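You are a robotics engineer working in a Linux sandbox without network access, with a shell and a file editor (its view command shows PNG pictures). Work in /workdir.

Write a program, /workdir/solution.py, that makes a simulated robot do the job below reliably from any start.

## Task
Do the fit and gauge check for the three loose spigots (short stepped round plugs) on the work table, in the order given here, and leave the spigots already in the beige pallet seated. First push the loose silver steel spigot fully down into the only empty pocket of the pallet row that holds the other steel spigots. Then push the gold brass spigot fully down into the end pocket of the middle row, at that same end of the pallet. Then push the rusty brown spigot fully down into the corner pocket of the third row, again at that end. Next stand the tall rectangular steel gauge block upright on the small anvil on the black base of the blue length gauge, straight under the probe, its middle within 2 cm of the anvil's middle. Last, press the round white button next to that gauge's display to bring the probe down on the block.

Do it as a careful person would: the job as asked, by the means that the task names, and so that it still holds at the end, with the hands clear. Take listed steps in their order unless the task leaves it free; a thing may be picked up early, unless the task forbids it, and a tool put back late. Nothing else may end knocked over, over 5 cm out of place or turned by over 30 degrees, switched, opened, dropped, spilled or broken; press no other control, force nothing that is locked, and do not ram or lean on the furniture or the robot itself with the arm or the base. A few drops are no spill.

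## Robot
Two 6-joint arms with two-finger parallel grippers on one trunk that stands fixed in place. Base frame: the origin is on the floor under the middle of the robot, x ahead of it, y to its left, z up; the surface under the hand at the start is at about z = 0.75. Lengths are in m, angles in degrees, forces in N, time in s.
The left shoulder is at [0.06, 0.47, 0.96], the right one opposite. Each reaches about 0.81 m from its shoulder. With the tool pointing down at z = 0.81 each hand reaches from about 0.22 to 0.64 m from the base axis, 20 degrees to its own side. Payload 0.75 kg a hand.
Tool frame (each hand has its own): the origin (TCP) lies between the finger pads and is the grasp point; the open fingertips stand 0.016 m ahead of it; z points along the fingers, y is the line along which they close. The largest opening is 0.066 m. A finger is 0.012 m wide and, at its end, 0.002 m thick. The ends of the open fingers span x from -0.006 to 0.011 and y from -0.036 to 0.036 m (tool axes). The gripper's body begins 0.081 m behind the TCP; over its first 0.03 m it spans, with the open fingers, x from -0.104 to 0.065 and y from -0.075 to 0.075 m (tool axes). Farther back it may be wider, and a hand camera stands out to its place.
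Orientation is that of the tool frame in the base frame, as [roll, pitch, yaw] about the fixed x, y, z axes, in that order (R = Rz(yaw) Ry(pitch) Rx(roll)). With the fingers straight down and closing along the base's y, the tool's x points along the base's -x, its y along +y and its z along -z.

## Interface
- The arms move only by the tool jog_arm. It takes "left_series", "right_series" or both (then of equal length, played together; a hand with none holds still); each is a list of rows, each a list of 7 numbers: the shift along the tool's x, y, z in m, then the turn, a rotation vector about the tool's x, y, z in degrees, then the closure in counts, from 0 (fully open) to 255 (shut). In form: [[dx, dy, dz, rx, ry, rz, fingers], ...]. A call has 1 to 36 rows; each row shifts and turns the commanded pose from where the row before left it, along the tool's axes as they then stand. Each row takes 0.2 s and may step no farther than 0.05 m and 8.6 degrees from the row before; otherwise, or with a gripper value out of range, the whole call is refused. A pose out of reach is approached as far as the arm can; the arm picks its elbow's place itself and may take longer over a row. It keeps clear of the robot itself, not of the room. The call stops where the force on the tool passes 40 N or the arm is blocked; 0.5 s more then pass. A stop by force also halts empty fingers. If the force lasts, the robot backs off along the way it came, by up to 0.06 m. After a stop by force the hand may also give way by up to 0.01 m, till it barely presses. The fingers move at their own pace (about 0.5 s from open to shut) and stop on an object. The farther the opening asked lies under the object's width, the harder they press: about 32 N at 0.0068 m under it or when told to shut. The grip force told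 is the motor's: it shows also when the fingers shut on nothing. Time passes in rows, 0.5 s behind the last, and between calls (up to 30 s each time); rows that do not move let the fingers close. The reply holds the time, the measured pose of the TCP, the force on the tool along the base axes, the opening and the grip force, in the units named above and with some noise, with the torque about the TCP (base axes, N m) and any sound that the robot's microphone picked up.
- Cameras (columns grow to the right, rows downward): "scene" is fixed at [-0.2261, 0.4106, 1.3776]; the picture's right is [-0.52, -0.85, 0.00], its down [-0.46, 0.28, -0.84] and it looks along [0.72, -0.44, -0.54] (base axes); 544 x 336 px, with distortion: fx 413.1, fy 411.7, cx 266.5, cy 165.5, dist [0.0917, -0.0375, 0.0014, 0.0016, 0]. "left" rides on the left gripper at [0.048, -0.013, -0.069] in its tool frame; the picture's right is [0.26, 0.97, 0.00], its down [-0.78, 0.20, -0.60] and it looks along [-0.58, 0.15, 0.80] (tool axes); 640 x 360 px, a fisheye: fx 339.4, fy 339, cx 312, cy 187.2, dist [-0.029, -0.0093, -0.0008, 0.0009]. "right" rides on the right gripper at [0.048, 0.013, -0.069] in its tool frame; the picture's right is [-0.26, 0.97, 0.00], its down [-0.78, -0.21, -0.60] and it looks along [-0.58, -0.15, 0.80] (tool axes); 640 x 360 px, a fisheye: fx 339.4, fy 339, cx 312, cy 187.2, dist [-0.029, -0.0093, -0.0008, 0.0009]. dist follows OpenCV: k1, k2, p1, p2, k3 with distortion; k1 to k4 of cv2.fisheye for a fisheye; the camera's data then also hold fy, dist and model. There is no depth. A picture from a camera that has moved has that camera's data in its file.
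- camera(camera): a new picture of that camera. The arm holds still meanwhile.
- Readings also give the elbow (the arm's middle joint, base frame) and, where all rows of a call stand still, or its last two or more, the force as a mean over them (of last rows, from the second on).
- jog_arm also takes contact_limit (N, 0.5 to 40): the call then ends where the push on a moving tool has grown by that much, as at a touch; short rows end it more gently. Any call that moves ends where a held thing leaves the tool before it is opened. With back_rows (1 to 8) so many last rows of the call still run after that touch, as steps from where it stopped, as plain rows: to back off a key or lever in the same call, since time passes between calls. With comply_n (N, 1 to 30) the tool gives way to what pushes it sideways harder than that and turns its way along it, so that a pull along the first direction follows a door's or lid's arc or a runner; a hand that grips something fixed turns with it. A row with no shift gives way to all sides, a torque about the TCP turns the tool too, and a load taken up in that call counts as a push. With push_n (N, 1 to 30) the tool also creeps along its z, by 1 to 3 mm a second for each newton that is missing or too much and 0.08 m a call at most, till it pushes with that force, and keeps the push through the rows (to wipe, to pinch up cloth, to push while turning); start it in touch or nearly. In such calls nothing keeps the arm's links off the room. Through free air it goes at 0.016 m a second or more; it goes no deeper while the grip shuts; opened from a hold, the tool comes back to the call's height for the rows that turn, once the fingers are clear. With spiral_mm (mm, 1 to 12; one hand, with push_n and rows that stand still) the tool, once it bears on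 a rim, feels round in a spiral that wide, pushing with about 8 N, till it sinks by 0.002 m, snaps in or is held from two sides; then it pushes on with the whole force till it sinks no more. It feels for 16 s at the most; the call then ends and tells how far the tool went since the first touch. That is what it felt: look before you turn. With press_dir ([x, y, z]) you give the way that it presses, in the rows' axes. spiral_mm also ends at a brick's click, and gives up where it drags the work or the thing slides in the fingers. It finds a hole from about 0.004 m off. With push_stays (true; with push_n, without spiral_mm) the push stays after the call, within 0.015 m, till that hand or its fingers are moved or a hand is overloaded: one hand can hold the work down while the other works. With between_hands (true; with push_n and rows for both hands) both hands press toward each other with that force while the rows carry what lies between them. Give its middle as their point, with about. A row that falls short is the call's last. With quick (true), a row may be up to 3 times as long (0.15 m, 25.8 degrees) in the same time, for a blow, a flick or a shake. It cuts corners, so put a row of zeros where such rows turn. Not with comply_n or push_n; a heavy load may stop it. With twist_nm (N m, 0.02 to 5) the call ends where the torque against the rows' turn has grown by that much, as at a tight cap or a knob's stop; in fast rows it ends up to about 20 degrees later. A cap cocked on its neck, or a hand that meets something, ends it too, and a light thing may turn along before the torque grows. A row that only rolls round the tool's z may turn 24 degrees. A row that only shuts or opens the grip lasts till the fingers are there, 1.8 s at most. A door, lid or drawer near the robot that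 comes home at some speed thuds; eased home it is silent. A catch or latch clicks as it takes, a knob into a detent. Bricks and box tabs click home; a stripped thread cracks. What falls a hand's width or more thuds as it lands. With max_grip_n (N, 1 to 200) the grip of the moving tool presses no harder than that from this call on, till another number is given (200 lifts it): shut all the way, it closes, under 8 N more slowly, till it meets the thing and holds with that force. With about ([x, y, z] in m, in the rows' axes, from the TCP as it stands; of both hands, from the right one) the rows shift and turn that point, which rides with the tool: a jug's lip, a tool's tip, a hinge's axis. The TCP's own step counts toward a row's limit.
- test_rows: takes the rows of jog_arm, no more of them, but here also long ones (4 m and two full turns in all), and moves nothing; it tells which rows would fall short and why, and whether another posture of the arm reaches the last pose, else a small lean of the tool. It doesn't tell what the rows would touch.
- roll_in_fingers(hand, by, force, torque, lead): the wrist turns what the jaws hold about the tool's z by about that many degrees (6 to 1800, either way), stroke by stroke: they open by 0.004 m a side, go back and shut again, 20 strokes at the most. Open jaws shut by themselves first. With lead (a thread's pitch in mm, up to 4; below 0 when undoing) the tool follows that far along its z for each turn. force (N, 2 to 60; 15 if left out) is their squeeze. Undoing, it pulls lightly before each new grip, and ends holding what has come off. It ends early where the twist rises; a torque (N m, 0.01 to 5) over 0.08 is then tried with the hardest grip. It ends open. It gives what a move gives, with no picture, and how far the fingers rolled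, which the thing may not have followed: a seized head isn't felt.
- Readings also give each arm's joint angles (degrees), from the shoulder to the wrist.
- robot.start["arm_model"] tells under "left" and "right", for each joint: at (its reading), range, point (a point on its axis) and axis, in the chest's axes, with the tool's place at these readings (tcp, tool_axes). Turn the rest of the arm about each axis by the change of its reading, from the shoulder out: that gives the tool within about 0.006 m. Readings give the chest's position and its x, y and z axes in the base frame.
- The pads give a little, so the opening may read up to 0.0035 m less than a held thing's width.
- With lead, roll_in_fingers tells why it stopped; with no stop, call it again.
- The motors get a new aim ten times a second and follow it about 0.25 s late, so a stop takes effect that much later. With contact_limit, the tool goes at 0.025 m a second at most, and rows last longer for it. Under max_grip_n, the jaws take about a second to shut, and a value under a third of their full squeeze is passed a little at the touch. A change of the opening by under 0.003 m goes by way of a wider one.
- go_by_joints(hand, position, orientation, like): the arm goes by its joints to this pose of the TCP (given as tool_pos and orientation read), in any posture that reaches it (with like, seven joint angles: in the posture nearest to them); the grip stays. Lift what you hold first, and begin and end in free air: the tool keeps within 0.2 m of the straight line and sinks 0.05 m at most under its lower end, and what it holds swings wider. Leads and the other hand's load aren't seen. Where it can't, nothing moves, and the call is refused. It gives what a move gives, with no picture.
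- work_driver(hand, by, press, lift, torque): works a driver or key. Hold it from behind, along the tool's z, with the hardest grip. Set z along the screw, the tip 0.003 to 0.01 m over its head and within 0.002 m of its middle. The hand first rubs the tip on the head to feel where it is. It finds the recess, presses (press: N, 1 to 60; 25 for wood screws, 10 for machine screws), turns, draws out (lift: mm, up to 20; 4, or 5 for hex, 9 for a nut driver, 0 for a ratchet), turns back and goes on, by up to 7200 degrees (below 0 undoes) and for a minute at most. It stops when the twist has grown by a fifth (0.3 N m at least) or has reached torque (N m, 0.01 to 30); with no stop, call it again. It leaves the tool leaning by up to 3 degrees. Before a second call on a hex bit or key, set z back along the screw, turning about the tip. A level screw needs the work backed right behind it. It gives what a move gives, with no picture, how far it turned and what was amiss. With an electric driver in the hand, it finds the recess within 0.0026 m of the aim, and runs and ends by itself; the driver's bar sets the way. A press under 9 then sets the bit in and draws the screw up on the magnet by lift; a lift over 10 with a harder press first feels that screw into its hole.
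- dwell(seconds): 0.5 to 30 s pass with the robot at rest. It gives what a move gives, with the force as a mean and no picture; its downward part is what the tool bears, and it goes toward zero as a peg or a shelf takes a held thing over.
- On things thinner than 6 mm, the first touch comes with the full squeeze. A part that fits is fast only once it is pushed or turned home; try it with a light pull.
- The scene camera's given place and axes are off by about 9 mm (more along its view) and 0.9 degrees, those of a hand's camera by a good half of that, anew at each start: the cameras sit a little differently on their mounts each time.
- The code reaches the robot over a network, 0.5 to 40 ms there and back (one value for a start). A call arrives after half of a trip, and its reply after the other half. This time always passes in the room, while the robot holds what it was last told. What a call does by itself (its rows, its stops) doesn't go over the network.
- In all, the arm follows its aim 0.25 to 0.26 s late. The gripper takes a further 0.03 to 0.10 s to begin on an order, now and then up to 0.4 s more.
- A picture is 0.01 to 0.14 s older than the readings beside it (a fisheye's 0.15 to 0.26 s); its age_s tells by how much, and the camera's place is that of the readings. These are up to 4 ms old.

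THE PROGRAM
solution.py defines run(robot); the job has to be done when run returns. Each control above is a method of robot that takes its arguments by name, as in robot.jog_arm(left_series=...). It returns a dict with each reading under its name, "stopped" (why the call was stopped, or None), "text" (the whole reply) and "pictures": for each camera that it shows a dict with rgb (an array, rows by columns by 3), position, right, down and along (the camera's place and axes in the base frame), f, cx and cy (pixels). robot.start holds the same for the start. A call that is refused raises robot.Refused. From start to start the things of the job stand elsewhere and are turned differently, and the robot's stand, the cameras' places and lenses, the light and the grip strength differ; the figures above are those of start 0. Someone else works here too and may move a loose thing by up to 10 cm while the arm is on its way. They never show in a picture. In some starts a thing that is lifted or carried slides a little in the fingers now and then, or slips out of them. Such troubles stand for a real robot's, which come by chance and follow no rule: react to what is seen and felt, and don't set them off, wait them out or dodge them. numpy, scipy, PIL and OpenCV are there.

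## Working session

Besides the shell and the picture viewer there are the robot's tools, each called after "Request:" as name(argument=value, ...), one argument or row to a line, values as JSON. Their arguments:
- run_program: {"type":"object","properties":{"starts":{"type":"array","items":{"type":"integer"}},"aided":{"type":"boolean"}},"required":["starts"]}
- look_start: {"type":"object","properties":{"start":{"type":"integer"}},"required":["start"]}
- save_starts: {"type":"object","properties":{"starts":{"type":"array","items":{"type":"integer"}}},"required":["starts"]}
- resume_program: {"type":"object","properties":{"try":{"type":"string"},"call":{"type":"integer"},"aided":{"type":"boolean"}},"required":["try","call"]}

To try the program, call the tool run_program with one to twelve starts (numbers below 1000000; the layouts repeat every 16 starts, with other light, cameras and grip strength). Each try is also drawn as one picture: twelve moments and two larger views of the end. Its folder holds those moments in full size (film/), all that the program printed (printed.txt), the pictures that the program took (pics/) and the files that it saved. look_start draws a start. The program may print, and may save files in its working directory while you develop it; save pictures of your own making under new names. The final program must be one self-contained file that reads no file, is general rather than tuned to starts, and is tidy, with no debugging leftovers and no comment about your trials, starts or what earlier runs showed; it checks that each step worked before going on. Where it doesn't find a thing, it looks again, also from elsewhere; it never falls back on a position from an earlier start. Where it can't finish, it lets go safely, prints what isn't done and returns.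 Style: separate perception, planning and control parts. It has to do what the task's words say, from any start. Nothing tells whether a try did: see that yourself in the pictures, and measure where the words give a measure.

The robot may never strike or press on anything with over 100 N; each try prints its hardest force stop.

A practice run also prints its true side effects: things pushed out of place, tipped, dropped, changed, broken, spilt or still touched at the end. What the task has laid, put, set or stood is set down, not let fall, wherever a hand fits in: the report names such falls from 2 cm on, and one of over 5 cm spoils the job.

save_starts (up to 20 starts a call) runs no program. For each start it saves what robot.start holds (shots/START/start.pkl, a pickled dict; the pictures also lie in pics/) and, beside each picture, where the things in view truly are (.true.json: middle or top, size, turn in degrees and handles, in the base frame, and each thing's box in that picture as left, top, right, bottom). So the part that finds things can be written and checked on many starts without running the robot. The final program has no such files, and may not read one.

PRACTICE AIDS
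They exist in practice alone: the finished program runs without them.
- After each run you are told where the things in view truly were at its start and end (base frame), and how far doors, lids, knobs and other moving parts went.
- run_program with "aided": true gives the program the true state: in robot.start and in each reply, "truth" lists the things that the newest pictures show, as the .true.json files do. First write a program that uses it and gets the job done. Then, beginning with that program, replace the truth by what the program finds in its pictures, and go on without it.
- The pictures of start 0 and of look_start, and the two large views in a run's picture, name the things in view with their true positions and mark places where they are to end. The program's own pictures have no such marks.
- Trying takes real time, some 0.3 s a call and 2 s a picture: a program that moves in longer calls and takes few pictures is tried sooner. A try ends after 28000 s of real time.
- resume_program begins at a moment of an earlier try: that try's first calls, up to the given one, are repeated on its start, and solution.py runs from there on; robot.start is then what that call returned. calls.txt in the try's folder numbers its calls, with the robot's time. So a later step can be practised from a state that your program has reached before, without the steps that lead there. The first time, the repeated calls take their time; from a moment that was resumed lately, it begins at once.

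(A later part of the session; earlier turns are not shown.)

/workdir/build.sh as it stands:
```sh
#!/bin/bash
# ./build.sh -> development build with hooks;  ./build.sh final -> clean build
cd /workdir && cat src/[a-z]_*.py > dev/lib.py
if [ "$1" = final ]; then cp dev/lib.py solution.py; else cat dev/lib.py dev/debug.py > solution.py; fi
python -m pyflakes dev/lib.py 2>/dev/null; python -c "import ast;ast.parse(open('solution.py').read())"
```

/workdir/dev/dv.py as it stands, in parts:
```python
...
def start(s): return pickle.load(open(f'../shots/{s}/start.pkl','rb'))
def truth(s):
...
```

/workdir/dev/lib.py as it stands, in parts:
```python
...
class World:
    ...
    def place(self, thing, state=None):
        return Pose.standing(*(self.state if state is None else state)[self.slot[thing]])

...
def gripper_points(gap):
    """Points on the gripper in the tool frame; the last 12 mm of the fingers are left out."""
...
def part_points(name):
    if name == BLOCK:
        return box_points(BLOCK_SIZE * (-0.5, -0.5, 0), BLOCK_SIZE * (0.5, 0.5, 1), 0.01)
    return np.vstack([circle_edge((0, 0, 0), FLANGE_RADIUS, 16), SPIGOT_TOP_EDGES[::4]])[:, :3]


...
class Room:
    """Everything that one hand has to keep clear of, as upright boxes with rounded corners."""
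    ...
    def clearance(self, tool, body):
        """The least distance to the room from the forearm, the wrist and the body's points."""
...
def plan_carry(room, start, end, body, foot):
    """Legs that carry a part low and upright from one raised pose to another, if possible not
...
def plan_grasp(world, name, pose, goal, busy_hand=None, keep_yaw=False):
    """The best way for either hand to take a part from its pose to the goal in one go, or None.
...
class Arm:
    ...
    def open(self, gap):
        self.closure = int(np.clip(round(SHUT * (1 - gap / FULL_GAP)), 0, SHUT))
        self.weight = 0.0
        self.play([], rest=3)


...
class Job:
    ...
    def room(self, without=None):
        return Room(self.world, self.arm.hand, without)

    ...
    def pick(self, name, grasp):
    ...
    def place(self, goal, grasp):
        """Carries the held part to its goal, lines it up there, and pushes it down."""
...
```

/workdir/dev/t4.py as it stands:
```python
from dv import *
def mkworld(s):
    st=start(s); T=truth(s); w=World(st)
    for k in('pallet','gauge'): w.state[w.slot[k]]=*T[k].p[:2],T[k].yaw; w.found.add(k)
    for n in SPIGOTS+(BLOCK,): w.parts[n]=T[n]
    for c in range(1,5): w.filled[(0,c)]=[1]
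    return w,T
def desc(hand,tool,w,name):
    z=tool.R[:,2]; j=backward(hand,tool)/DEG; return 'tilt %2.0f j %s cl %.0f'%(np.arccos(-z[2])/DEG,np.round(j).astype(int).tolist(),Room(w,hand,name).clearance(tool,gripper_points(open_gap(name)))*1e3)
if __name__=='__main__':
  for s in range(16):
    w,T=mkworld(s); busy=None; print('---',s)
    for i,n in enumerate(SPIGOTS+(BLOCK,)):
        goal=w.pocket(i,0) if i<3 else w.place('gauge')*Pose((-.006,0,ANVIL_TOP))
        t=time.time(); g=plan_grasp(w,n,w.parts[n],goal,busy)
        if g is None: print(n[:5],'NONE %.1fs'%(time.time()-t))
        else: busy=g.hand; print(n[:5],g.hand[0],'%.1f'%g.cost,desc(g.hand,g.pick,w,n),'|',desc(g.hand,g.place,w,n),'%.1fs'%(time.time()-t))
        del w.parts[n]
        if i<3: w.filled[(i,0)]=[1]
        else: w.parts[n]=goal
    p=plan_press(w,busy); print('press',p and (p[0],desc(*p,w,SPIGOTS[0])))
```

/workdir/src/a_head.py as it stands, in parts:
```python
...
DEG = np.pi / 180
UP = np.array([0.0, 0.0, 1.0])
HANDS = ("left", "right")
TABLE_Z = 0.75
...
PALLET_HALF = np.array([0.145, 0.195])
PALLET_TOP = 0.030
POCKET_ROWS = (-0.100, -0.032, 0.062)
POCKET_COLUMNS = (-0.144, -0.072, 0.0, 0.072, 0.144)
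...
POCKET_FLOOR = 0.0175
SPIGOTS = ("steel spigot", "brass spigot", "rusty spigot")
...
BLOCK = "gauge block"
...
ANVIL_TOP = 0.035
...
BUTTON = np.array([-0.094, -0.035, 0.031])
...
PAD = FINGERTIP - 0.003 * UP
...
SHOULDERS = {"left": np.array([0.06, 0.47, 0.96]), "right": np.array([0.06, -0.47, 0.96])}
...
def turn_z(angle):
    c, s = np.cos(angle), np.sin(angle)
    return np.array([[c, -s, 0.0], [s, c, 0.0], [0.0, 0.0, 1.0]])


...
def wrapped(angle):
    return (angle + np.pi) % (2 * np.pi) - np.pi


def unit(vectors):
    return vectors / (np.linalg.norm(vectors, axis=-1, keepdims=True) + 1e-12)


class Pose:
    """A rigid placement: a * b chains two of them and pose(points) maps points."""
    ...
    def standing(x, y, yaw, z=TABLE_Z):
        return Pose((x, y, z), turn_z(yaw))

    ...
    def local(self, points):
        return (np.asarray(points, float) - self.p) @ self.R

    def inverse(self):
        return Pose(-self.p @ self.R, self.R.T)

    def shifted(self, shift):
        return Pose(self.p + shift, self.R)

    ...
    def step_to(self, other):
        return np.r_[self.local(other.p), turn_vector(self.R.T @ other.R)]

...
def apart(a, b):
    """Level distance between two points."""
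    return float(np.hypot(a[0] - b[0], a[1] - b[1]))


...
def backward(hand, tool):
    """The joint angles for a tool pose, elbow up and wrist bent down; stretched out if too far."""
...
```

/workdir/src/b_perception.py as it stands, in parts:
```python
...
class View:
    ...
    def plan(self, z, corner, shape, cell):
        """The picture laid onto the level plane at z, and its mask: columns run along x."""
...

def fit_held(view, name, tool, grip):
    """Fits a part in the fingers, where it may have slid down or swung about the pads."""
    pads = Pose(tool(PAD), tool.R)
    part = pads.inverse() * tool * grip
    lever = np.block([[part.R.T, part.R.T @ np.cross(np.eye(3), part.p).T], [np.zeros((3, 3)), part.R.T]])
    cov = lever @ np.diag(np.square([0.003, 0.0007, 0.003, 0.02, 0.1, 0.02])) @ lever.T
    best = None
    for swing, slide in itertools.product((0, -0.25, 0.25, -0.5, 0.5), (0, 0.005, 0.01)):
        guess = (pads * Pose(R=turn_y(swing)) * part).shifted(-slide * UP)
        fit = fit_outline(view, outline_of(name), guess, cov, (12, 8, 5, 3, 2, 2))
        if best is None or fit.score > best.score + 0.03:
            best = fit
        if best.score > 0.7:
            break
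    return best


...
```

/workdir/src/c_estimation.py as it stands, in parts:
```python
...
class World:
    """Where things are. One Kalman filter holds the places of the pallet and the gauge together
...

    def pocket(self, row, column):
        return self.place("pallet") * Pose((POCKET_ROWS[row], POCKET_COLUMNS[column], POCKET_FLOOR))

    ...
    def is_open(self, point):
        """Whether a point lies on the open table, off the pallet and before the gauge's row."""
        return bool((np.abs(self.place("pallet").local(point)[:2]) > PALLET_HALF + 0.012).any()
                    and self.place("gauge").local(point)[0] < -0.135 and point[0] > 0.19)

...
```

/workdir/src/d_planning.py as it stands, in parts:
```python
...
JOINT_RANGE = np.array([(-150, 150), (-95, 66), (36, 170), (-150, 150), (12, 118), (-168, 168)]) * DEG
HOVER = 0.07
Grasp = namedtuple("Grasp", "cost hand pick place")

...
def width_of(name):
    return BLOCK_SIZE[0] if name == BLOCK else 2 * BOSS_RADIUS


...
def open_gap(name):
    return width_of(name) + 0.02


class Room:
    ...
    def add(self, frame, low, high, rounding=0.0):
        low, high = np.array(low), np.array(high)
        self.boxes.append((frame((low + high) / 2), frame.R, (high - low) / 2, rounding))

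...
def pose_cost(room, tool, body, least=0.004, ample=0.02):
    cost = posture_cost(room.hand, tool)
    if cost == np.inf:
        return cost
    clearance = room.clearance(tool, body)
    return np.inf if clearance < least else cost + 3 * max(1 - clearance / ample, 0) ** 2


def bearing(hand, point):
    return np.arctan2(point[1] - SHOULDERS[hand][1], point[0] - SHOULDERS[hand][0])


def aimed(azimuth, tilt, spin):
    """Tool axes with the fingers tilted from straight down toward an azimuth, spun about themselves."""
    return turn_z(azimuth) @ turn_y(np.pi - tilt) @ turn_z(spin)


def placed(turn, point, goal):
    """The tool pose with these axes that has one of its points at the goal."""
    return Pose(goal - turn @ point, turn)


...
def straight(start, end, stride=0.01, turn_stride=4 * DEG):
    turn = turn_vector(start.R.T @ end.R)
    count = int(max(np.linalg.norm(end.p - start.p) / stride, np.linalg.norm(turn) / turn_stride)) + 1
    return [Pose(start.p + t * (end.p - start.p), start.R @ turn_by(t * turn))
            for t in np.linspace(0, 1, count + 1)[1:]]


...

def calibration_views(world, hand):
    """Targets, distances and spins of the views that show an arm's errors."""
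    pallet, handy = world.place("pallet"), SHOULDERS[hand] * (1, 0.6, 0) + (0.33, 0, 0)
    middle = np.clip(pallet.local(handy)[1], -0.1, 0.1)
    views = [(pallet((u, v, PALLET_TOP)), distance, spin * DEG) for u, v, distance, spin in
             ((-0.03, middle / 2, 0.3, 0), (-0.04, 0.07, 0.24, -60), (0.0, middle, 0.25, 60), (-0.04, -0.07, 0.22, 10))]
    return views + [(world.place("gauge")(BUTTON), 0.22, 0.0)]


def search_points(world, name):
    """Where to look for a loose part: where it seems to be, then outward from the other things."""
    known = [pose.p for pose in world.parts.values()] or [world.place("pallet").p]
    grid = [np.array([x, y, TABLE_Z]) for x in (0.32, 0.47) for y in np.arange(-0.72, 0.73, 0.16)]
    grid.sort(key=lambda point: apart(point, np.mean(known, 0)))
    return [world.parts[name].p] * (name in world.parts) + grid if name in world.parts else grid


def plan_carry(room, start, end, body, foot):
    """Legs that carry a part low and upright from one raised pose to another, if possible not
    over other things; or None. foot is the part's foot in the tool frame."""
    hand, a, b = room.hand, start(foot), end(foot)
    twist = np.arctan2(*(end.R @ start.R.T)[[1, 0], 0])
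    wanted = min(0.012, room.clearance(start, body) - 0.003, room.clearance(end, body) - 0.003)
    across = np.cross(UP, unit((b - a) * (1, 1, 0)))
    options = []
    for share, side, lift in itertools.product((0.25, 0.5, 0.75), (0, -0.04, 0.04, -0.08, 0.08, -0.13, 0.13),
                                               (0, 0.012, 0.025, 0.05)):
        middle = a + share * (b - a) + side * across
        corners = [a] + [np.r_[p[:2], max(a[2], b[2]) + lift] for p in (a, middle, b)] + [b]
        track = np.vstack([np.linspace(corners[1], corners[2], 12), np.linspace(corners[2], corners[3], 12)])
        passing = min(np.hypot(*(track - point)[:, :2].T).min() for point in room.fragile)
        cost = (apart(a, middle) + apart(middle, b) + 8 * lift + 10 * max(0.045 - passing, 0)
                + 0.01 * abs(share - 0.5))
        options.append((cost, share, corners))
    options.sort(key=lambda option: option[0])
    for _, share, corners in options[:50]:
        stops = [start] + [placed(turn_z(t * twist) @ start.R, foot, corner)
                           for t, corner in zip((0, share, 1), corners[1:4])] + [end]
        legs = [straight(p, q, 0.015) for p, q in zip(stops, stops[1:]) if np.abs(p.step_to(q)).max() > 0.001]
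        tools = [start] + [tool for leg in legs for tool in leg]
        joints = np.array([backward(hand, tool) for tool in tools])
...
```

View /workdir/v/m.png

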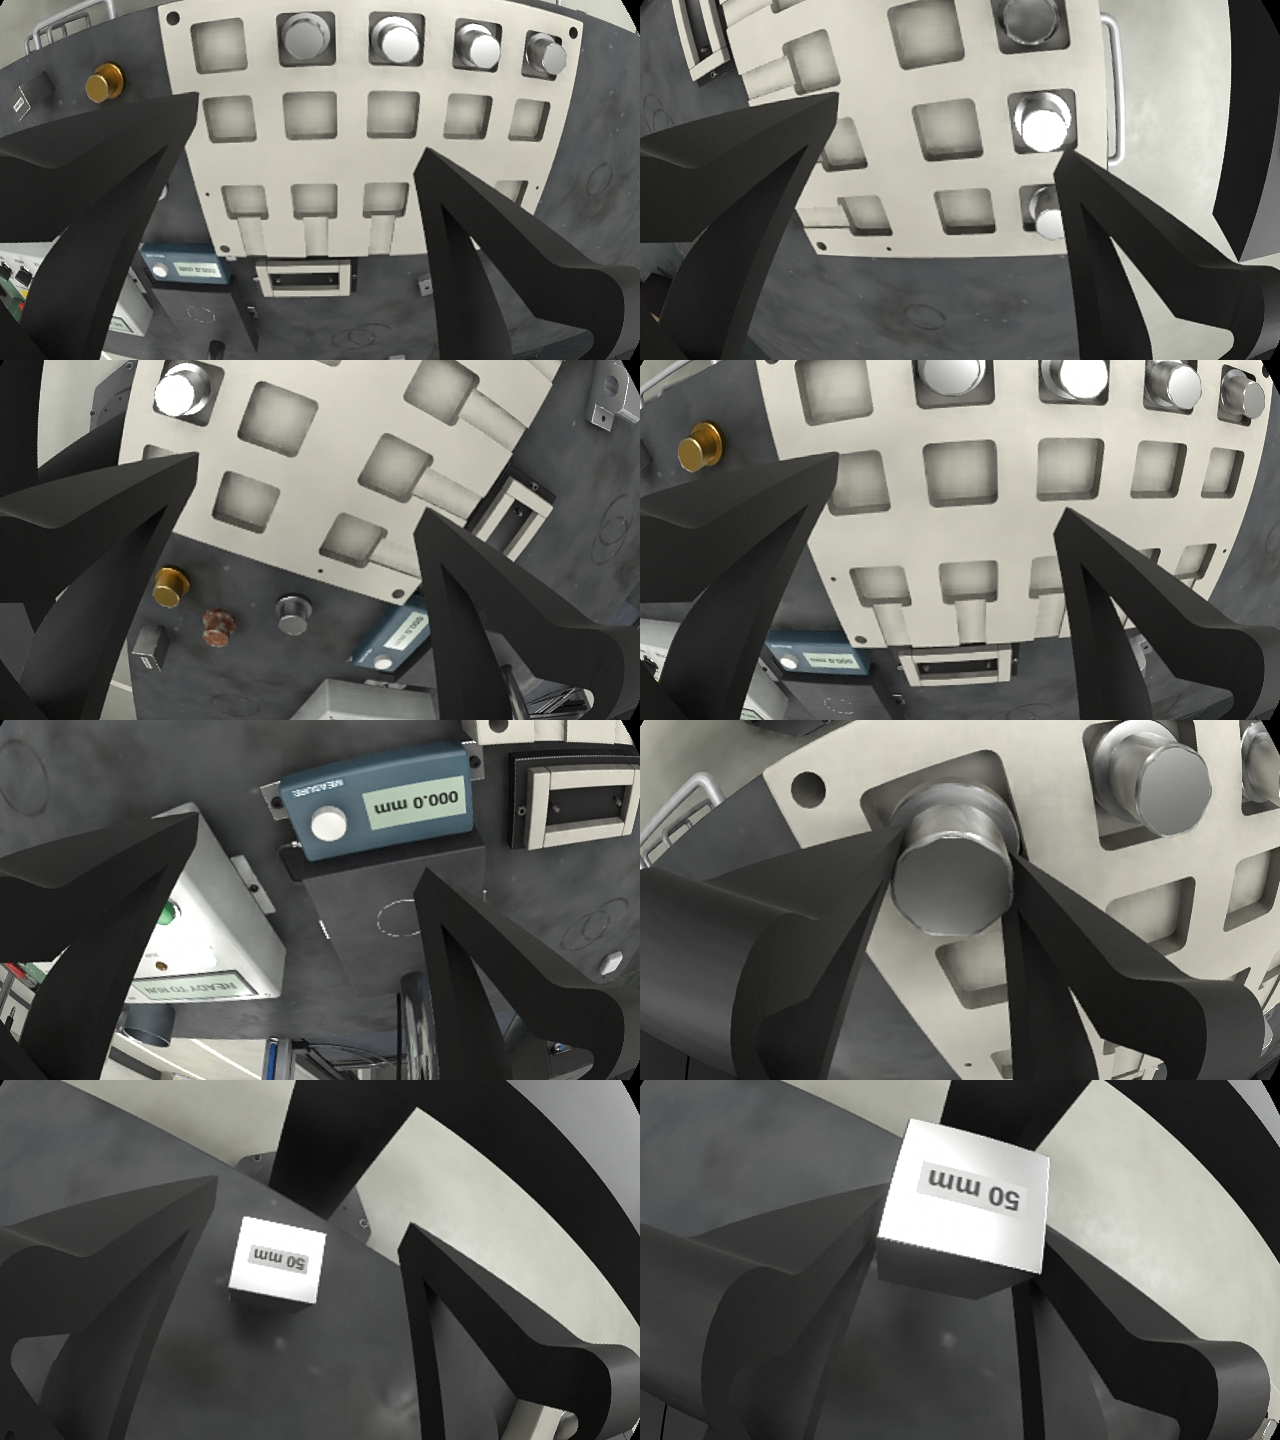

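```bash
cd /workdir/dev; python -c "
from t4 import *
st=start(0); print([(j['range']) for j in st['arm_model']['left']['joints']] if 'joints' in st['arm_model']['left'] else st['arm_model']['left'])
for s in range(16):
    w,T=mkworld(s)
    for i,n in enumerate(SPIGOTS): del w.parts[n]; w.filled[(i,0)]=[1]
    goal=w.place('gauge')*Pose((-.004,0,ANVIL_TOP)); g=plan_grasp(w,BLOCK,w.parts[BLOCK],goal)
    print(s,T[BLOCK].p[:2],goal.p[:2].round(2),end=' ')
    if not g: print('NONE'); continue
    grip=g.pick.inverse()*w.parts[BLOCK]; load=np.vstack([gripper_points(.035),grip(part_points(BLOCK))]); room=Room(w,g.hand,BLOCK)
    legs=plan_carry(room,g.pick.shifted(.03*UP),g.place.shifted(.01*UP),load,grip.p); tools=[t for l in legs for t in l]; J=np.array([backward(g.hand,t) for t in tools])/DEG
    print(g.hand,'%.1f'%g.cost,'twist %.0f'%(np.arctan2(*(g.place.R@g.pick.R.T)[[1,0],0])/DEG),'min',J.min(0).round(),'max',J.max(0).round(),'step %.0f'%abs(np.diff(J,axis=0)).max(),'cl %.0f'%(1e3*min(room.clearance(t,load) for t in tools)))
"
```

```text
{'at': [28.01, -4.32, 0.0, 84.7, 0.13, 100.1, 27.97], 'range': [[-175.0, 175.0], [-104.0, 70.0], [0.0, 0.0], [2.0, 178.0], [-175.0, 175.0], [-105.0, 126.0], [-175.0, 175.0]], 'point': [[0.06, 0.47, -0.048], [0.06, 0.47, 0.0], [0.06, 0.47, 0.0], [0.0925, 0.4527, 0.3036], [0.2666, 0.3601, 0.337], [0.3536, 0.3138, 0.3537], [0.3527, 0.314, 0.249]], 'axis': [[0.0, 0.0, -1.0], [0.4697, 0.8828, 0.0], [0.0, 0.0, 0.0], [0.4697, 0.8828, 0.0], [-0.8704, 0.4631, -0.167], [0.47, 0.8827, -0.0022], [0.0086, -0.0021, 1.0]], 'slides': [False, False, False, False, False, False, False], 'tcp': [0.352, 0.3142, 0.154], 'tool_axes': [[-1.0, 0.0003, 0.0078], [0.0004, 1.0, 0.0021], [-0.0078, 0.0021, -1.0]]}
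0 [0.329 0.036] [0.7  0.16] left 5.9 twist 115 min [ -42.   42.   51.  -67.   27. -118.] max [-12.  60.  85. -42.  98. -55.] step 9 cl 5
1 [ 0.482 -0.256] [ 0.65 -0.28] NONE
2 [ 0.481 -0.164] [ 0.7  -0.24] right 3.6 twist 22 min [  26.   37.   67.  -63.   27. -121.] max [ 53.  50.  93. -44.  54. -65.] step 6 cl 5
3 [ 0.389 -0.336] [ 0.65 -0.28] right 4.3 twist -11 min [  27.   11.   87. -126.   31.  -80.] max [ 40.  41. 150. -74.  38. -18.] step 4 cl 7
4 [ 0.306 -0.325] [ 0.65 -0.28] right 3.7 twist 50 min [ 27.  23.  87. -75.  31. -80.] max [ 60.  41. 124. -43.  71. -28.] step 4 cl 7
5 [ 0.47  -0.392] [ 0.65 -0.28] right 4.0 twist 15 min [ 23.  20.  87. -96.  31. -80.] max [ 30.  41. 131. -74.  40. -37.] step 3 cl 6
6 [ 0.445 -0.249] [ 0.7  -0.18] right 3.8 twist 30 min [  30.   28.   63.  -74.   26. -115.] max [ 51.  53. 114. -51.  52. -48.] step 6 cl 8
7 [ 0.296 -0.319] [ 0.65 -0.28] right 3.9 twist 116 min [ 27.  36.  78. -74.  31. -80.] max [46. 46. 98. -9. 97. -9.] step 4 cl 7
8 [ 0.449 -0.206] [ 0.7  -0.14] right 4.2 twist 45 min [  33.   36.   53.  -60.   29. -123.] max [ 55.  58.  97. -43.  65. -53.] step 7 cl 8
9 [0.517 0.143] [0.7  0.26] left 4.7 twist 22 min [-42.  28.  74.  62.  16.  41.] max [-24.  48. 113. 126.  23. 103.] step 8 cl 8
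10 [ 0.46  -0.249] [ 0.65 -0.28] right 4.0 twist 4 min [ 27.  26.  87. -84.  31. -80.] max [ 48.  41. 118. -74.  44. -47.] step 3 cl 7
11 [0.4   0.178] [0.7  0.16] left 3.9 twist -33 min [-62.  32.  59.  48.  27.  49.] max [-31.  55. 105.  78.  61. 118.] step 7 cl 8
12 [ 0.481 -0.368] [ 0.65 -0.28] NONE
13 [ 0.441 -0.342] [ 0.7  -0.34] right 4.1 twist 90 min [ 21.  47.  66. -65.  32. -91.] max [ 36.  51.  76. -29. 100. -32.] step 4 cl 7
14 [ 0.31  -0.308] [ 0.43 -0.55] right 3.6 twist 43 min [   7.   15.  108. -110.   38.  -33.] max [ 54.  32. 142. -30.  84. -25.] step 6 cl 8
15 [ 0.466 -0.169] [ 0.7  -0.18] right 3.8 twist 17 min [  30.   33.   63.  -74.   26. -115.] max [ 54.  53. 104. -51.  48. -57.] step 6 cl 8
```

```bash
cd /workdir; ls src dev runs; sed -n '/^def plan_carry/,/^def plan_press/p' src/d_planning.py
```

```text
dev:
X.pkl
a1.py
c2.py
cal.py
cam.py
debug.py
dv.py
e1.py
e2.py
e3.py
e4.py
explib.py
fr.py
fr2.py
fshape.py
g2.py
g3.py
g4.py
g5.py
geo.py
kin.py
lib.py
mkviews.py
mont.py
q.py
rp.py
t1.py
t2.py
t3.py
t4.py
trk.py
views.pkl

runs:
002_start0
003_start0
004_start0
005_start1
006_start10
006_start11
007_start7
008_start0

src:
a_head.py
b_perception.py
c_estimation.py
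d_planning.py
e_control.py
def plan_carry(room, start, end, body, foot):
    """Legs that carry a part low and upright from one raised pose to another, if possible not
    over other things; or None. foot is the part's foot in the tool frame."""
    hand, a, b = room.hand, start(foot), end(foot)
    twist = np.arctan2(*(end.R @ start.R.T)[[1, 0], 0])
    wanted = min(0.012, room.clearance(start, body) - 0.003, room.clearance(end, body) - 0.003)
    across = np.cross(UP, unit((b - a) * (1, 1, 0)))
    options = []
    for share, side, lift in itertools.product((0.25, 0.5, 0.75), (0, -0.04, 0.04, -0.08, 0.08, -0.13, 0.13),
                                               (0, 0.012, 0.025, 0.05)):
        middle = a + share * (b - a) + side * across
        corners = [a] + [np.r_[p[:2], max(a[2], b[2]) + lift] for p in (a, middle, b)] + [b]
        track = np.vstack([np.linspace(corners[1], corners[2], 12), np.linspace(corners[2], corners[3], 12)])
        passing = min(np.hypot(*(track - point)[:, :2].T).min() for point in room.fragile)
        cost = (apart(a, middle) + apart(middle, b) + 8 * lift + 10 * max(0.045 - passing, 0)
                + 0.01 * abs(share - 0.5))
        options.append((cost, share, corners))
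    options.sort(key=lambda option: option[0])
    for _, share, corners in options[:50]:
        stops = [start] + [placed(turn_z(t * twist) @ start.R, foot, corner)
                           for t, corner in zip((0, share, 1), corners[1:4])] + [end]
        legs = [straight(p, q, 0.015) for p, q in zip(stops, stops[1:]) if np.abs(p.step_to(q)).max() > 0.001]
        tools = [start] + [tool for leg in legs for tool in leg]
        joints = np.array([backward(hand, tool) for tool in tools])
        if ((joints > JOINT_RANGE[:, 0] - 3 * DEG).all() and (joints < JOINT_RANGE[:, 1] + 3 * DEG).all()
                and np.abs(np.diff(joints, axis=0)).max(initial=0) < 25 * DEG
                and all(room.clearance(tool, body) >= wanted for tool in tools)):
            return legs
    return None


def grip_point(name, pose):
    return pose((0.03 if name == BLOCK else 0.016) * UP)


def carry_height(world, goal):
    """How far over its goal a part is carried in: just over the pallet or the gauge's base."""
    if apart(goal.p, world.place("gauge").p) < 0.05:
        return 0.01
    return TABLE_Z + PALLET_TOP + 0.012 - goal.p[2]


def plan_grasp(world, name, pose, goal, busy_hand=None, keep_yaw=False):
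    """The best way for either hand to take a part from its pose to the goal in one go, or None.
    The part may end at any yaw unless keep_yaw is set."""
    body, lift = gripper_points(open_gap(name)), carry_height(world, goal)
    rooms = {hand: Room(world, hand, name) for hand in HANDS}
    tilts = (0, 10, 20, 28, 35, 42, 46, 50, 54) if name == BLOCK else (0, 10, 18, 25, 32, 38, 44)
    grasps = []
    for hand, tilt, spin in itertools.product(HANDS, np.array(tilts) * DEG, (0, np.pi)):
        def options(at, azimuths, above):
            tools = [placed(aimed(azimuth, tilt, spin), PAD, grip_point(name, at)) for azimuth in azimuths]
            costs = [pose_cost(rooms[hand], tool, body) for tool in tools]
            costs = [cost + 0.5 * pose_cost(rooms[hand], tool.shifted(above * UP), body) if cost < np.inf else cost
                     for cost, tool in zip(costs, tools)]
            return sorted((entry for entry in zip(costs, azimuths, tools) if entry[0] < np.inf),
                          key=lambda entry: entry[0])[:5]

        faces = np.arange(4) * np.pi / 2
        fan = np.array([0, -12, 12, -20, 20, -30, 30, -45, 45, -60, 60, -80, 80]) * DEG
        places = options(goal, goal.yaw + faces if keep_yaw else bearing(hand, goal.p) + fan, lift)
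        picks = places and options(pose, pose.yaw + faces if name == BLOCK else bearing(hand, pose.p) + fan, HOVER)
        for pick, place in itertools.product(picks, places):
            cost = (pick[0] + place[0] + 2 * tilt ** 2 + 0.1 * wrapped(place[1] - pick[1]) ** 2
                    + 0.5 * (busy_hand not in (None, hand)))
            grasps.append(Grasp(cost, hand, pick[2], place[2]))
    for grasp in sorted(grasps, key=lambda grasp: grasp.cost)[:25]:
        grip, end = grasp.pick.inverse() * pose, grasp.place.shifted(lift * UP)
        load = np.vstack([gripper_points(width_of(name)), grip(part_points(name))])
        if plan_carry(rooms[grasp.hand], grasp.pick.shifted(0.03 * UP), end, load, grip.p):
            return grasp
    return None


def plan_press(world, busy_hand):
```

```bash
cd /workdir; python - <<'EOF'
def sub(path, a, b):
    s=open(path).read(); assert s.count(a)==1,(path,a,s.count(a)); open(path,'w').write(s.replace(a,b))
p='src/d_planning.py'
s=open(p).read()
i=s.index('def calibration_views'); j=s.index('def plan_press')
s=s[:i]+'''def calibration_views(world, hand):
    """Targets, distances and spins of the views that show an arm's errors."""
    pallet, handy = world.place("pallet"), SHOULDERS[hand] * (1, 0.6, 0) + (0.33, 0, 0)
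    middle = np.clip(pallet.local(handy)[1], -0.1, 0.1)
    views = ((-0.04, middle / 2, 0.3, 0), (-0.06, 0.07, 0.24, -60), (-0.03, middle, 0.25, 60), (-0.07, -0.05, 0.24, 0))
    return ([(pallet((u, v, PALLET_TOP)), distance, spin * DEG) for u, v, distance, spin in views]
            + [(world.place("gauge")(BUTTON), 0.22, 0.0)])


def search_points(world, near):
    """Where to look for a loose part: at the place near which it should be, then outward from it."""
    grid = [np.array([x, y, TABLE_Z]) for x in (0.32, 0.47) for y in np.arange(-0.72, 0.73, 0.16)]
    return [near] + sorted(grid, key=lambda point: apart(point, near))


def plan_carry(room, start, end, body, foot, least):
    """Legs that carry a part low and upright from one raised pose to another, if possible not over
    other things; or None if no way is clear by `least`. foot is the part's foot in the tool frame."""
    hand, a, b = room.hand, start(foot), end(foot)
    twist = np.arctan2(*(end.R @ start.R.T)[[1, 0], 0])
    wanted = np.clip(min(room.clearance(start, body), room.clearance(end, body)) - 0.002, least, 0.012)
    across = np.cross(UP, unit((b - a) * (1, 1, 0)))
    options = []
    for share, side, lift in itertools.product((0.25, 0.5, 0.75), (0, -0.04, 0.04, -0.08, 0.08, -0.13, 0.13),
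                                               (0, 0.012, 0.025, 0.05)):
        middle = a + share * (b - a) + side * across
        corners = [np.r_[p[:2], max(a[2], b[2]) + lift] for p in (a, middle, b)]
        track = np.vstack([np.linspace(*corners[:2], 12), np.linspace(*corners[1:], 12)])
        passing = min(np.hypot(*(track - point)[:, :2].T).min() for point in room.fragile)
        cost = (apart(a, middle) + apart(middle, b) + 8 * lift + 10 * max(0.045 - passing, 0)
                + 0.01 * abs(share - 0.5))
        options.append((cost, share, corners))
    options.sort(key=lambda option: option[0])
    best, best_clearance = None, least
    for _, share, corners in options[:60]:
        stops = [start] + [placed(turn_z(t * twist) @ start.R, foot, corner)
                           for t, corner in zip((0, share, 1), corners)] + [end]
        legs = [straight(p, q, 0.015) for p, q in zip(stops, stops[1:]) if np.abs(p.step_to(q)).max() > 0.001]
        tools = [tool for leg in legs for tool in leg] or [end]
        joints = np.array([backward(hand, tool) for tool in [start] + tools])
        if ((joints > JOINT_RANGE[:, 0] - 3 * DEG).all() and (joints < JOINT_RANGE[:, 1] + 3 * DEG).all()
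                and np.abs(np.diff(joints, axis=0)).max() < 25 * DEG):
            clearance = min(room.clearance(tool, body) for tool in tools)
            if clearance >= wanted:
                return legs
            if clearance > best_clearance + 0.001:
                best, best_clearance = legs, clearance
    return best


def grip_height(name):
    return 0.03 if name == BLOCK else 0.016


def pocket_goal(row, column):
    return Goal("pallet", Pose((POCKET_ROWS[row], POCKET_COLUMNS[column], POCKET_FLOOR)),
                PALLET_TOP - POCKET_FLOOR + 0.012, False)


def anvil_goal():
    """A little short of the anvil's middle, which keeps the hand's camera off the probe."""
    return Goal("gauge", Pose((-0.004, 0, ANVIL_TOP)), 0.01, False)


def table_goal(world, pose, keep_yaw):
    return Goal("pallet", world.place("pallet").inverse() * pose, LIFT, keep_yaw)


def plan_grasp(world, name, pose, goal, busy_hand=None, any_yaw=False):
    """The best way for either hand to take a part from its pose to the goal in one go, or None.
    With any_yaw, the part counts as turned however the hand would like it."""
    body, end = gripper_points(open_gap(name)), world.at(goal)
    rooms = {hand: Room(world, hand, name) for hand in HANDS}
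    tilts = (0, 10, 20, 28, 35, 42, 46, 50, 54) if name == BLOCK else (0, 10, 18, 25, 32, 38, 44)
    faces = np.arange(4) * np.pi / 2
    fan = np.array([0, -12, 12, -20, 20, -30, 30, -45, 45, -60, 60, -80, 80]) * DEG
    grasps = []
    for hand, tilt, spin in itertools.product(HANDS, np.array(tilts) * DEG, (0, np.pi)):
        def options(at, square, above):
            azimuths = at.yaw + faces if square else bearing(hand, at.p) + fan
            tools = [placed(aimed(azimuth, tilt, spin), PAD, at(grip_height(name) * UP)) for azimuth in azimuths]
            costs = [pose_cost(rooms[hand], tool, body) for tool in tools]
            costs = [cost + 0.5 * pose_cost(rooms[hand], tool.shifted(above * UP), body) if cost < np.inf else cost
                     for cost, tool in zip(costs, tools)]
            return sorted((entry for entry in zip(costs, azimuths, tools) if entry[0] < np.inf),
                          key=lambda entry: entry[0])[:5]

        places = options(end, goal.keep_yaw, goal.lift)
        picks = places and options(pose, name == BLOCK and not any_yaw, HOVER)
        for pick, place in itertools.product(picks, places):
            cost = (pick[0] + place[0] + 2 * tilt ** 2 + 0.2 * wrapped(place[1] - pick[1]) ** 2
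                    + 0.5 * (busy_hand not in (None, hand)))
            part = Pose.standing(*pose.p[:2], pick[1], pose.p[2]) if any_yaw else pose
            grasps.append(Grasp(cost, hand, part, pick[2], place[2], goal))
    for grasp in sorted(grasps, key=lambda grasp: grasp.cost)[:12]:
        grip = grasp.pick.inverse() * grasp.part
        load = np.vstack([gripper_points(width_of(name)), grip(part_points(name))])
        if plan_carry(rooms[grasp.hand], grasp.pick.shifted(LIFT * UP), grasp.place.shifted(goal.lift * UP),
                      load, grip.p, 0.004):
            return grasp
    return None


def plan_relay(world, name, goal, spots, busy_hand, most):
    """A grasp that stands a part on one of these free spots of the table, from where a second
    grasp that costs less than `most` takes it on to the goal; or None."""
    pose, relays = world.parts[name], []
    for spot in spots:
        second = plan_grasp(world, name, Pose(spot), goal, any_yaw=True)
        if second and second.cost < most:
            first = plan_grasp(world, name, pose, table_goal(world, second.part, name == BLOCK), busy_hand)
            if first:
                relays.append((second.cost + 0.5 * first.cost + apart(spot, pose.p), first))
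    return min(relays, key=lambda relay: relay[0])[1] if relays else None


'''+s[j:]
s=s.replace('''Grasp = namedtuple("Grasp", "cost hand pick place")''','''LIFT = 0.03

# A goal is a pose in a fixture's frame and the height over it at which a part is carried in.
Goal = namedtuple("Goal", "fixture pose lift keep_yaw")
Grasp = namedtuple("Grasp", "cost hand part pick place goal")''')
open(p,'w').write(s)
sub('src/c_estimation.py','''    def pocket(self''','''    def at(self, goal):
        return self.place(goal.fixture) * goal.pose

    def pocket(self''')
sub('src/b_perception.py','''def fit_held(''','''def is_bare(view, point, radius=0.035):
    """Whether the view shows nothing but plain table around a point."""
    image, free = view.plan(TABLE_Z, point[:2] - radius, (28, 28), radius / 14)
    usual = np.median(image, (0, 1))
    return bool(free.mean() > 0.97 and np.abs(image - usual).max() < 0.25 * (usual.mean() + 40))


def fit_held(''')
EOF
./build.sh; cd dev; cat > t4.py <<'EOF'
from dv import *
def mkworld(s):
    st=start(s); T=truth(s); w=World(st)
    for k in('pallet','gauge'): w.state[w.slot[k]]=*T[k].p[:2],T[k].yaw; w.found.add(k)
    for n in SPIGOTS+(BLOCK,): w.parts[n]=T[n]
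    for c in range(1,5): w.filled[(0,c)]=[1]
    return w,T
def desc(hand,tool,w,name):
    z=tool.R[:,2]; j=backward(hand,tool)/DEG; return 'tilt %2.0f j %s cl %.0f'%(np.arccos(-z[2])/DEG,np.round(j).astype(int).tolist(),Room(w,hand,name).clearance(tool,gripper_points(open_gap(name)))*1e3)
def gd(g,w,n): return '%s %.1f %s | %s'%(g.hand[0],g.cost,desc(g.hand,g.pick,w,n),desc(g.hand,g.place,w,n))
if __name__=='__main__':
  for s in range(16):
    w,T=mkworld(s); busy=None
    for i,n in enumerate(SPIGOTS+(BLOCK,)):
        goal=pocket_goal(i,0) if i<3 else anvil_goal()
        t=time.time(); g=plan_grasp(w,n,w.parts[n],goal,busy); lim=5 if n==BLOCK else 3
        if g is None or g.cost>lim or n==BLOCK: print(s,n[:5],g and gd(g,w,n),'%.1fs'%(time.time()-t))
        if g is None or g.cost>lim:
            p=w.parts[n].p
            spots=[q for q in (np.array([x,y,TABLE_Z]) for x in np.arange(.3,.53,.055) for y in p[1]+np.arange(-.18,.19,.06)) if w.is_open(q) and (np.abs(w.place('pallet').local(q)[:2])>PALLET_HALF+.04).any() and all(apart(q,o.p)>.06 for k,o in w.parts.items() if k!=n)]
            t=time.time(); g=plan_relay(w,n,goal,spots,busy,g.cost-.7 if g else 99); print('   relay',len(spots),g and gd(g,w,n),'%.1fs'%(time.time()-t))
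            if g:
                w.parts[n]=g.place*g.pick.inverse()*g.part; print('   at',w.parts[n].p.round(3),'from',p.round(3)); g=plan_grasp(w,n,w.parts[n],goal,g.hand); print('   then',g and gd(g,w,n))
        if g: busy=g.hand
        del w.parts[n]
        if i<3: w.filled[(i,0)]=[1]
EOF
python t4.py
```

```text
0 gauge l 6.1 tilt 50 j [-52, 33, 120, -144, 25, -21] cl 10 | tilt 50 j [-20, 56, 59, -49, 26, -116] cl 10 0.4s
   relay 30 l 0.0 tilt  0 j [-58, 43, 75, 0, 61, 13] cl 39 | tilt  0 j [-47, 44, 75, 0, 62, 30] cl 39 16.6s
   at [0.41  0.096 0.75 ] from [0.329 0.036 0.75 ]
   then l 3.9 tilt 50 j [-65, 44, 94, 67, 55, 54] cl 10 | tilt 50 j [-31, 56, 59, 49, 26, 116] cl 15
1 gauge None 0.1s
   relay 24 r 0.0 tilt  0 j [27, 37, 88, 0, 55, 10] cl 29 | tilt  0 j [28, 35, 92, 0, 53, -10] cl 36 19.0s
   at [ 0.465 -0.256  0.75 ] from [ 0.482 -0.256  0.75 ]
   then r 3.8 tilt 50 j [49, 44, 92, -54, 68, -47] cl 10 | tilt 50 j [27, 43, 87, -76, 30, -78] cl 13
2 gauge r 3.7 tilt 46 j [53, 43, 93, -63, 51, -60] cl 20 | tilt 46 j [26, 51, 67, -46, 26, -119] cl 10 0.1s
3 gauge r 4.3 tilt 50 j [40, 23, 149, -134, 44, -7] cl 10 | tilt 50 j [27, 43, 87, -76, 30, -78] cl 13 0.2s
4 gauge r 3.8 tilt 50 j [60, 31, 123, -45, 66, -24] cl 10 | tilt 50 j [27, 43, 87, -76, 30, -78] cl 13 0.2s
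5 gauge r 4.0 tilt 50 j [30, 29, 130, -104, 41, -27] cl 10 | tilt 50 j [27, 43, 87, -76, 30, -78] cl 13 0.2s
6 gauge r 4.4 tilt 50 j [51, 35, 114, -76, 50, -41] cl 10 | tilt 50 j [30, 54, 63, -53, 25, -113] cl 15 0.1s
7 gauge r 4.3 tilt 50 j [40, 42, 98, -9, 90, -8] cl 10 | tilt 50 j [27, 43, 87, -76, 30, -78] cl 13 0.2s
8 gauge r 4.2 tilt 50 j [55, 43, 96, -60, 62, -48] cl 10 | tilt 50 j [33, 59, 53, -44, 28, -122] cl 14 0.1s
9 gauge l 4.7 tilt 50 j [-42, 38, 107, 126, 21, 38] cl 10 | tilt 50 j [-24, 49, 74, 64, 22, 100] cl 16 0.3s
10 gauge r 4.0 tilt 50 j [48, 33, 118, -89, 43, -39] cl 9 | tilt 50 j [27, 43, 87, -76, 30, -78] cl 13 0.2s
11 gauge l 3.9 tilt 50 j [-62, 39, 104, 64, 59, 44] cl 10 | tilt 50 j [-31, 56, 59, 49, 26, 116] cl 15 0.1s
12 gauge None 1.2s
   relay 20 r 0.1 tilt  0 j [13, 31, 100, 0, 50, 72] cl 23 | tilt  0 j [16, 22, 117, 0, 42, 60] cl 39 16.6s
   at [ 0.41  -0.368  0.75 ] from [ 0.481 -0.368  0.75 ]
   then r 3.8 tilt 50 j [43, 30, 128, -75, 52, -29] cl 10 | tilt 50 j [27, 43, 87, -76, 30, -78] cl 13
13 gauge r 4.2 tilt 50 j [39, 27, 134, -107, 42, -24] cl 10 | tilt 50 j [21, 48, 75, -67, 32, -89] cl 12 0.2s
14 gauge r 3.6 tilt 50 j [54, 38, 107, -31, 79, -22] cl 10 | tilt 50 j [11, 20, 134, -88, 46, -34] cl 13 0.2s
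15 rusty l 4.2 tilt 38 j [-61, 65, 44, 0, 33, 0] cl 19 | tilt 38 j [-32, 40, 91, -54, 28, 82] cl 6 0.3s
   relay 26 r 0.6 tilt 10 j [45, 33, 99, -8, 40, 38] cl 19 | tilt 10 j [63, 38, 91, -5, 43, 25] cl 24 16.3s
   at [ 0.3   -0.033  0.75 ] from [ 0.402 -0.153  0.75 ]
   then l 1.2 tilt 10 j [-65, 47, 72, 3, 52, -14] cl 24 | tilt 10 j [-39, 48, 65, -3, 57, 14] cl 11
15 gauge r 4.3 tilt 50 j [54, 39, 104, -78, 46, -50] cl 10 | tilt 50 j [30, 54, 63, -53, 25, -113] cl 15 0.1s
```

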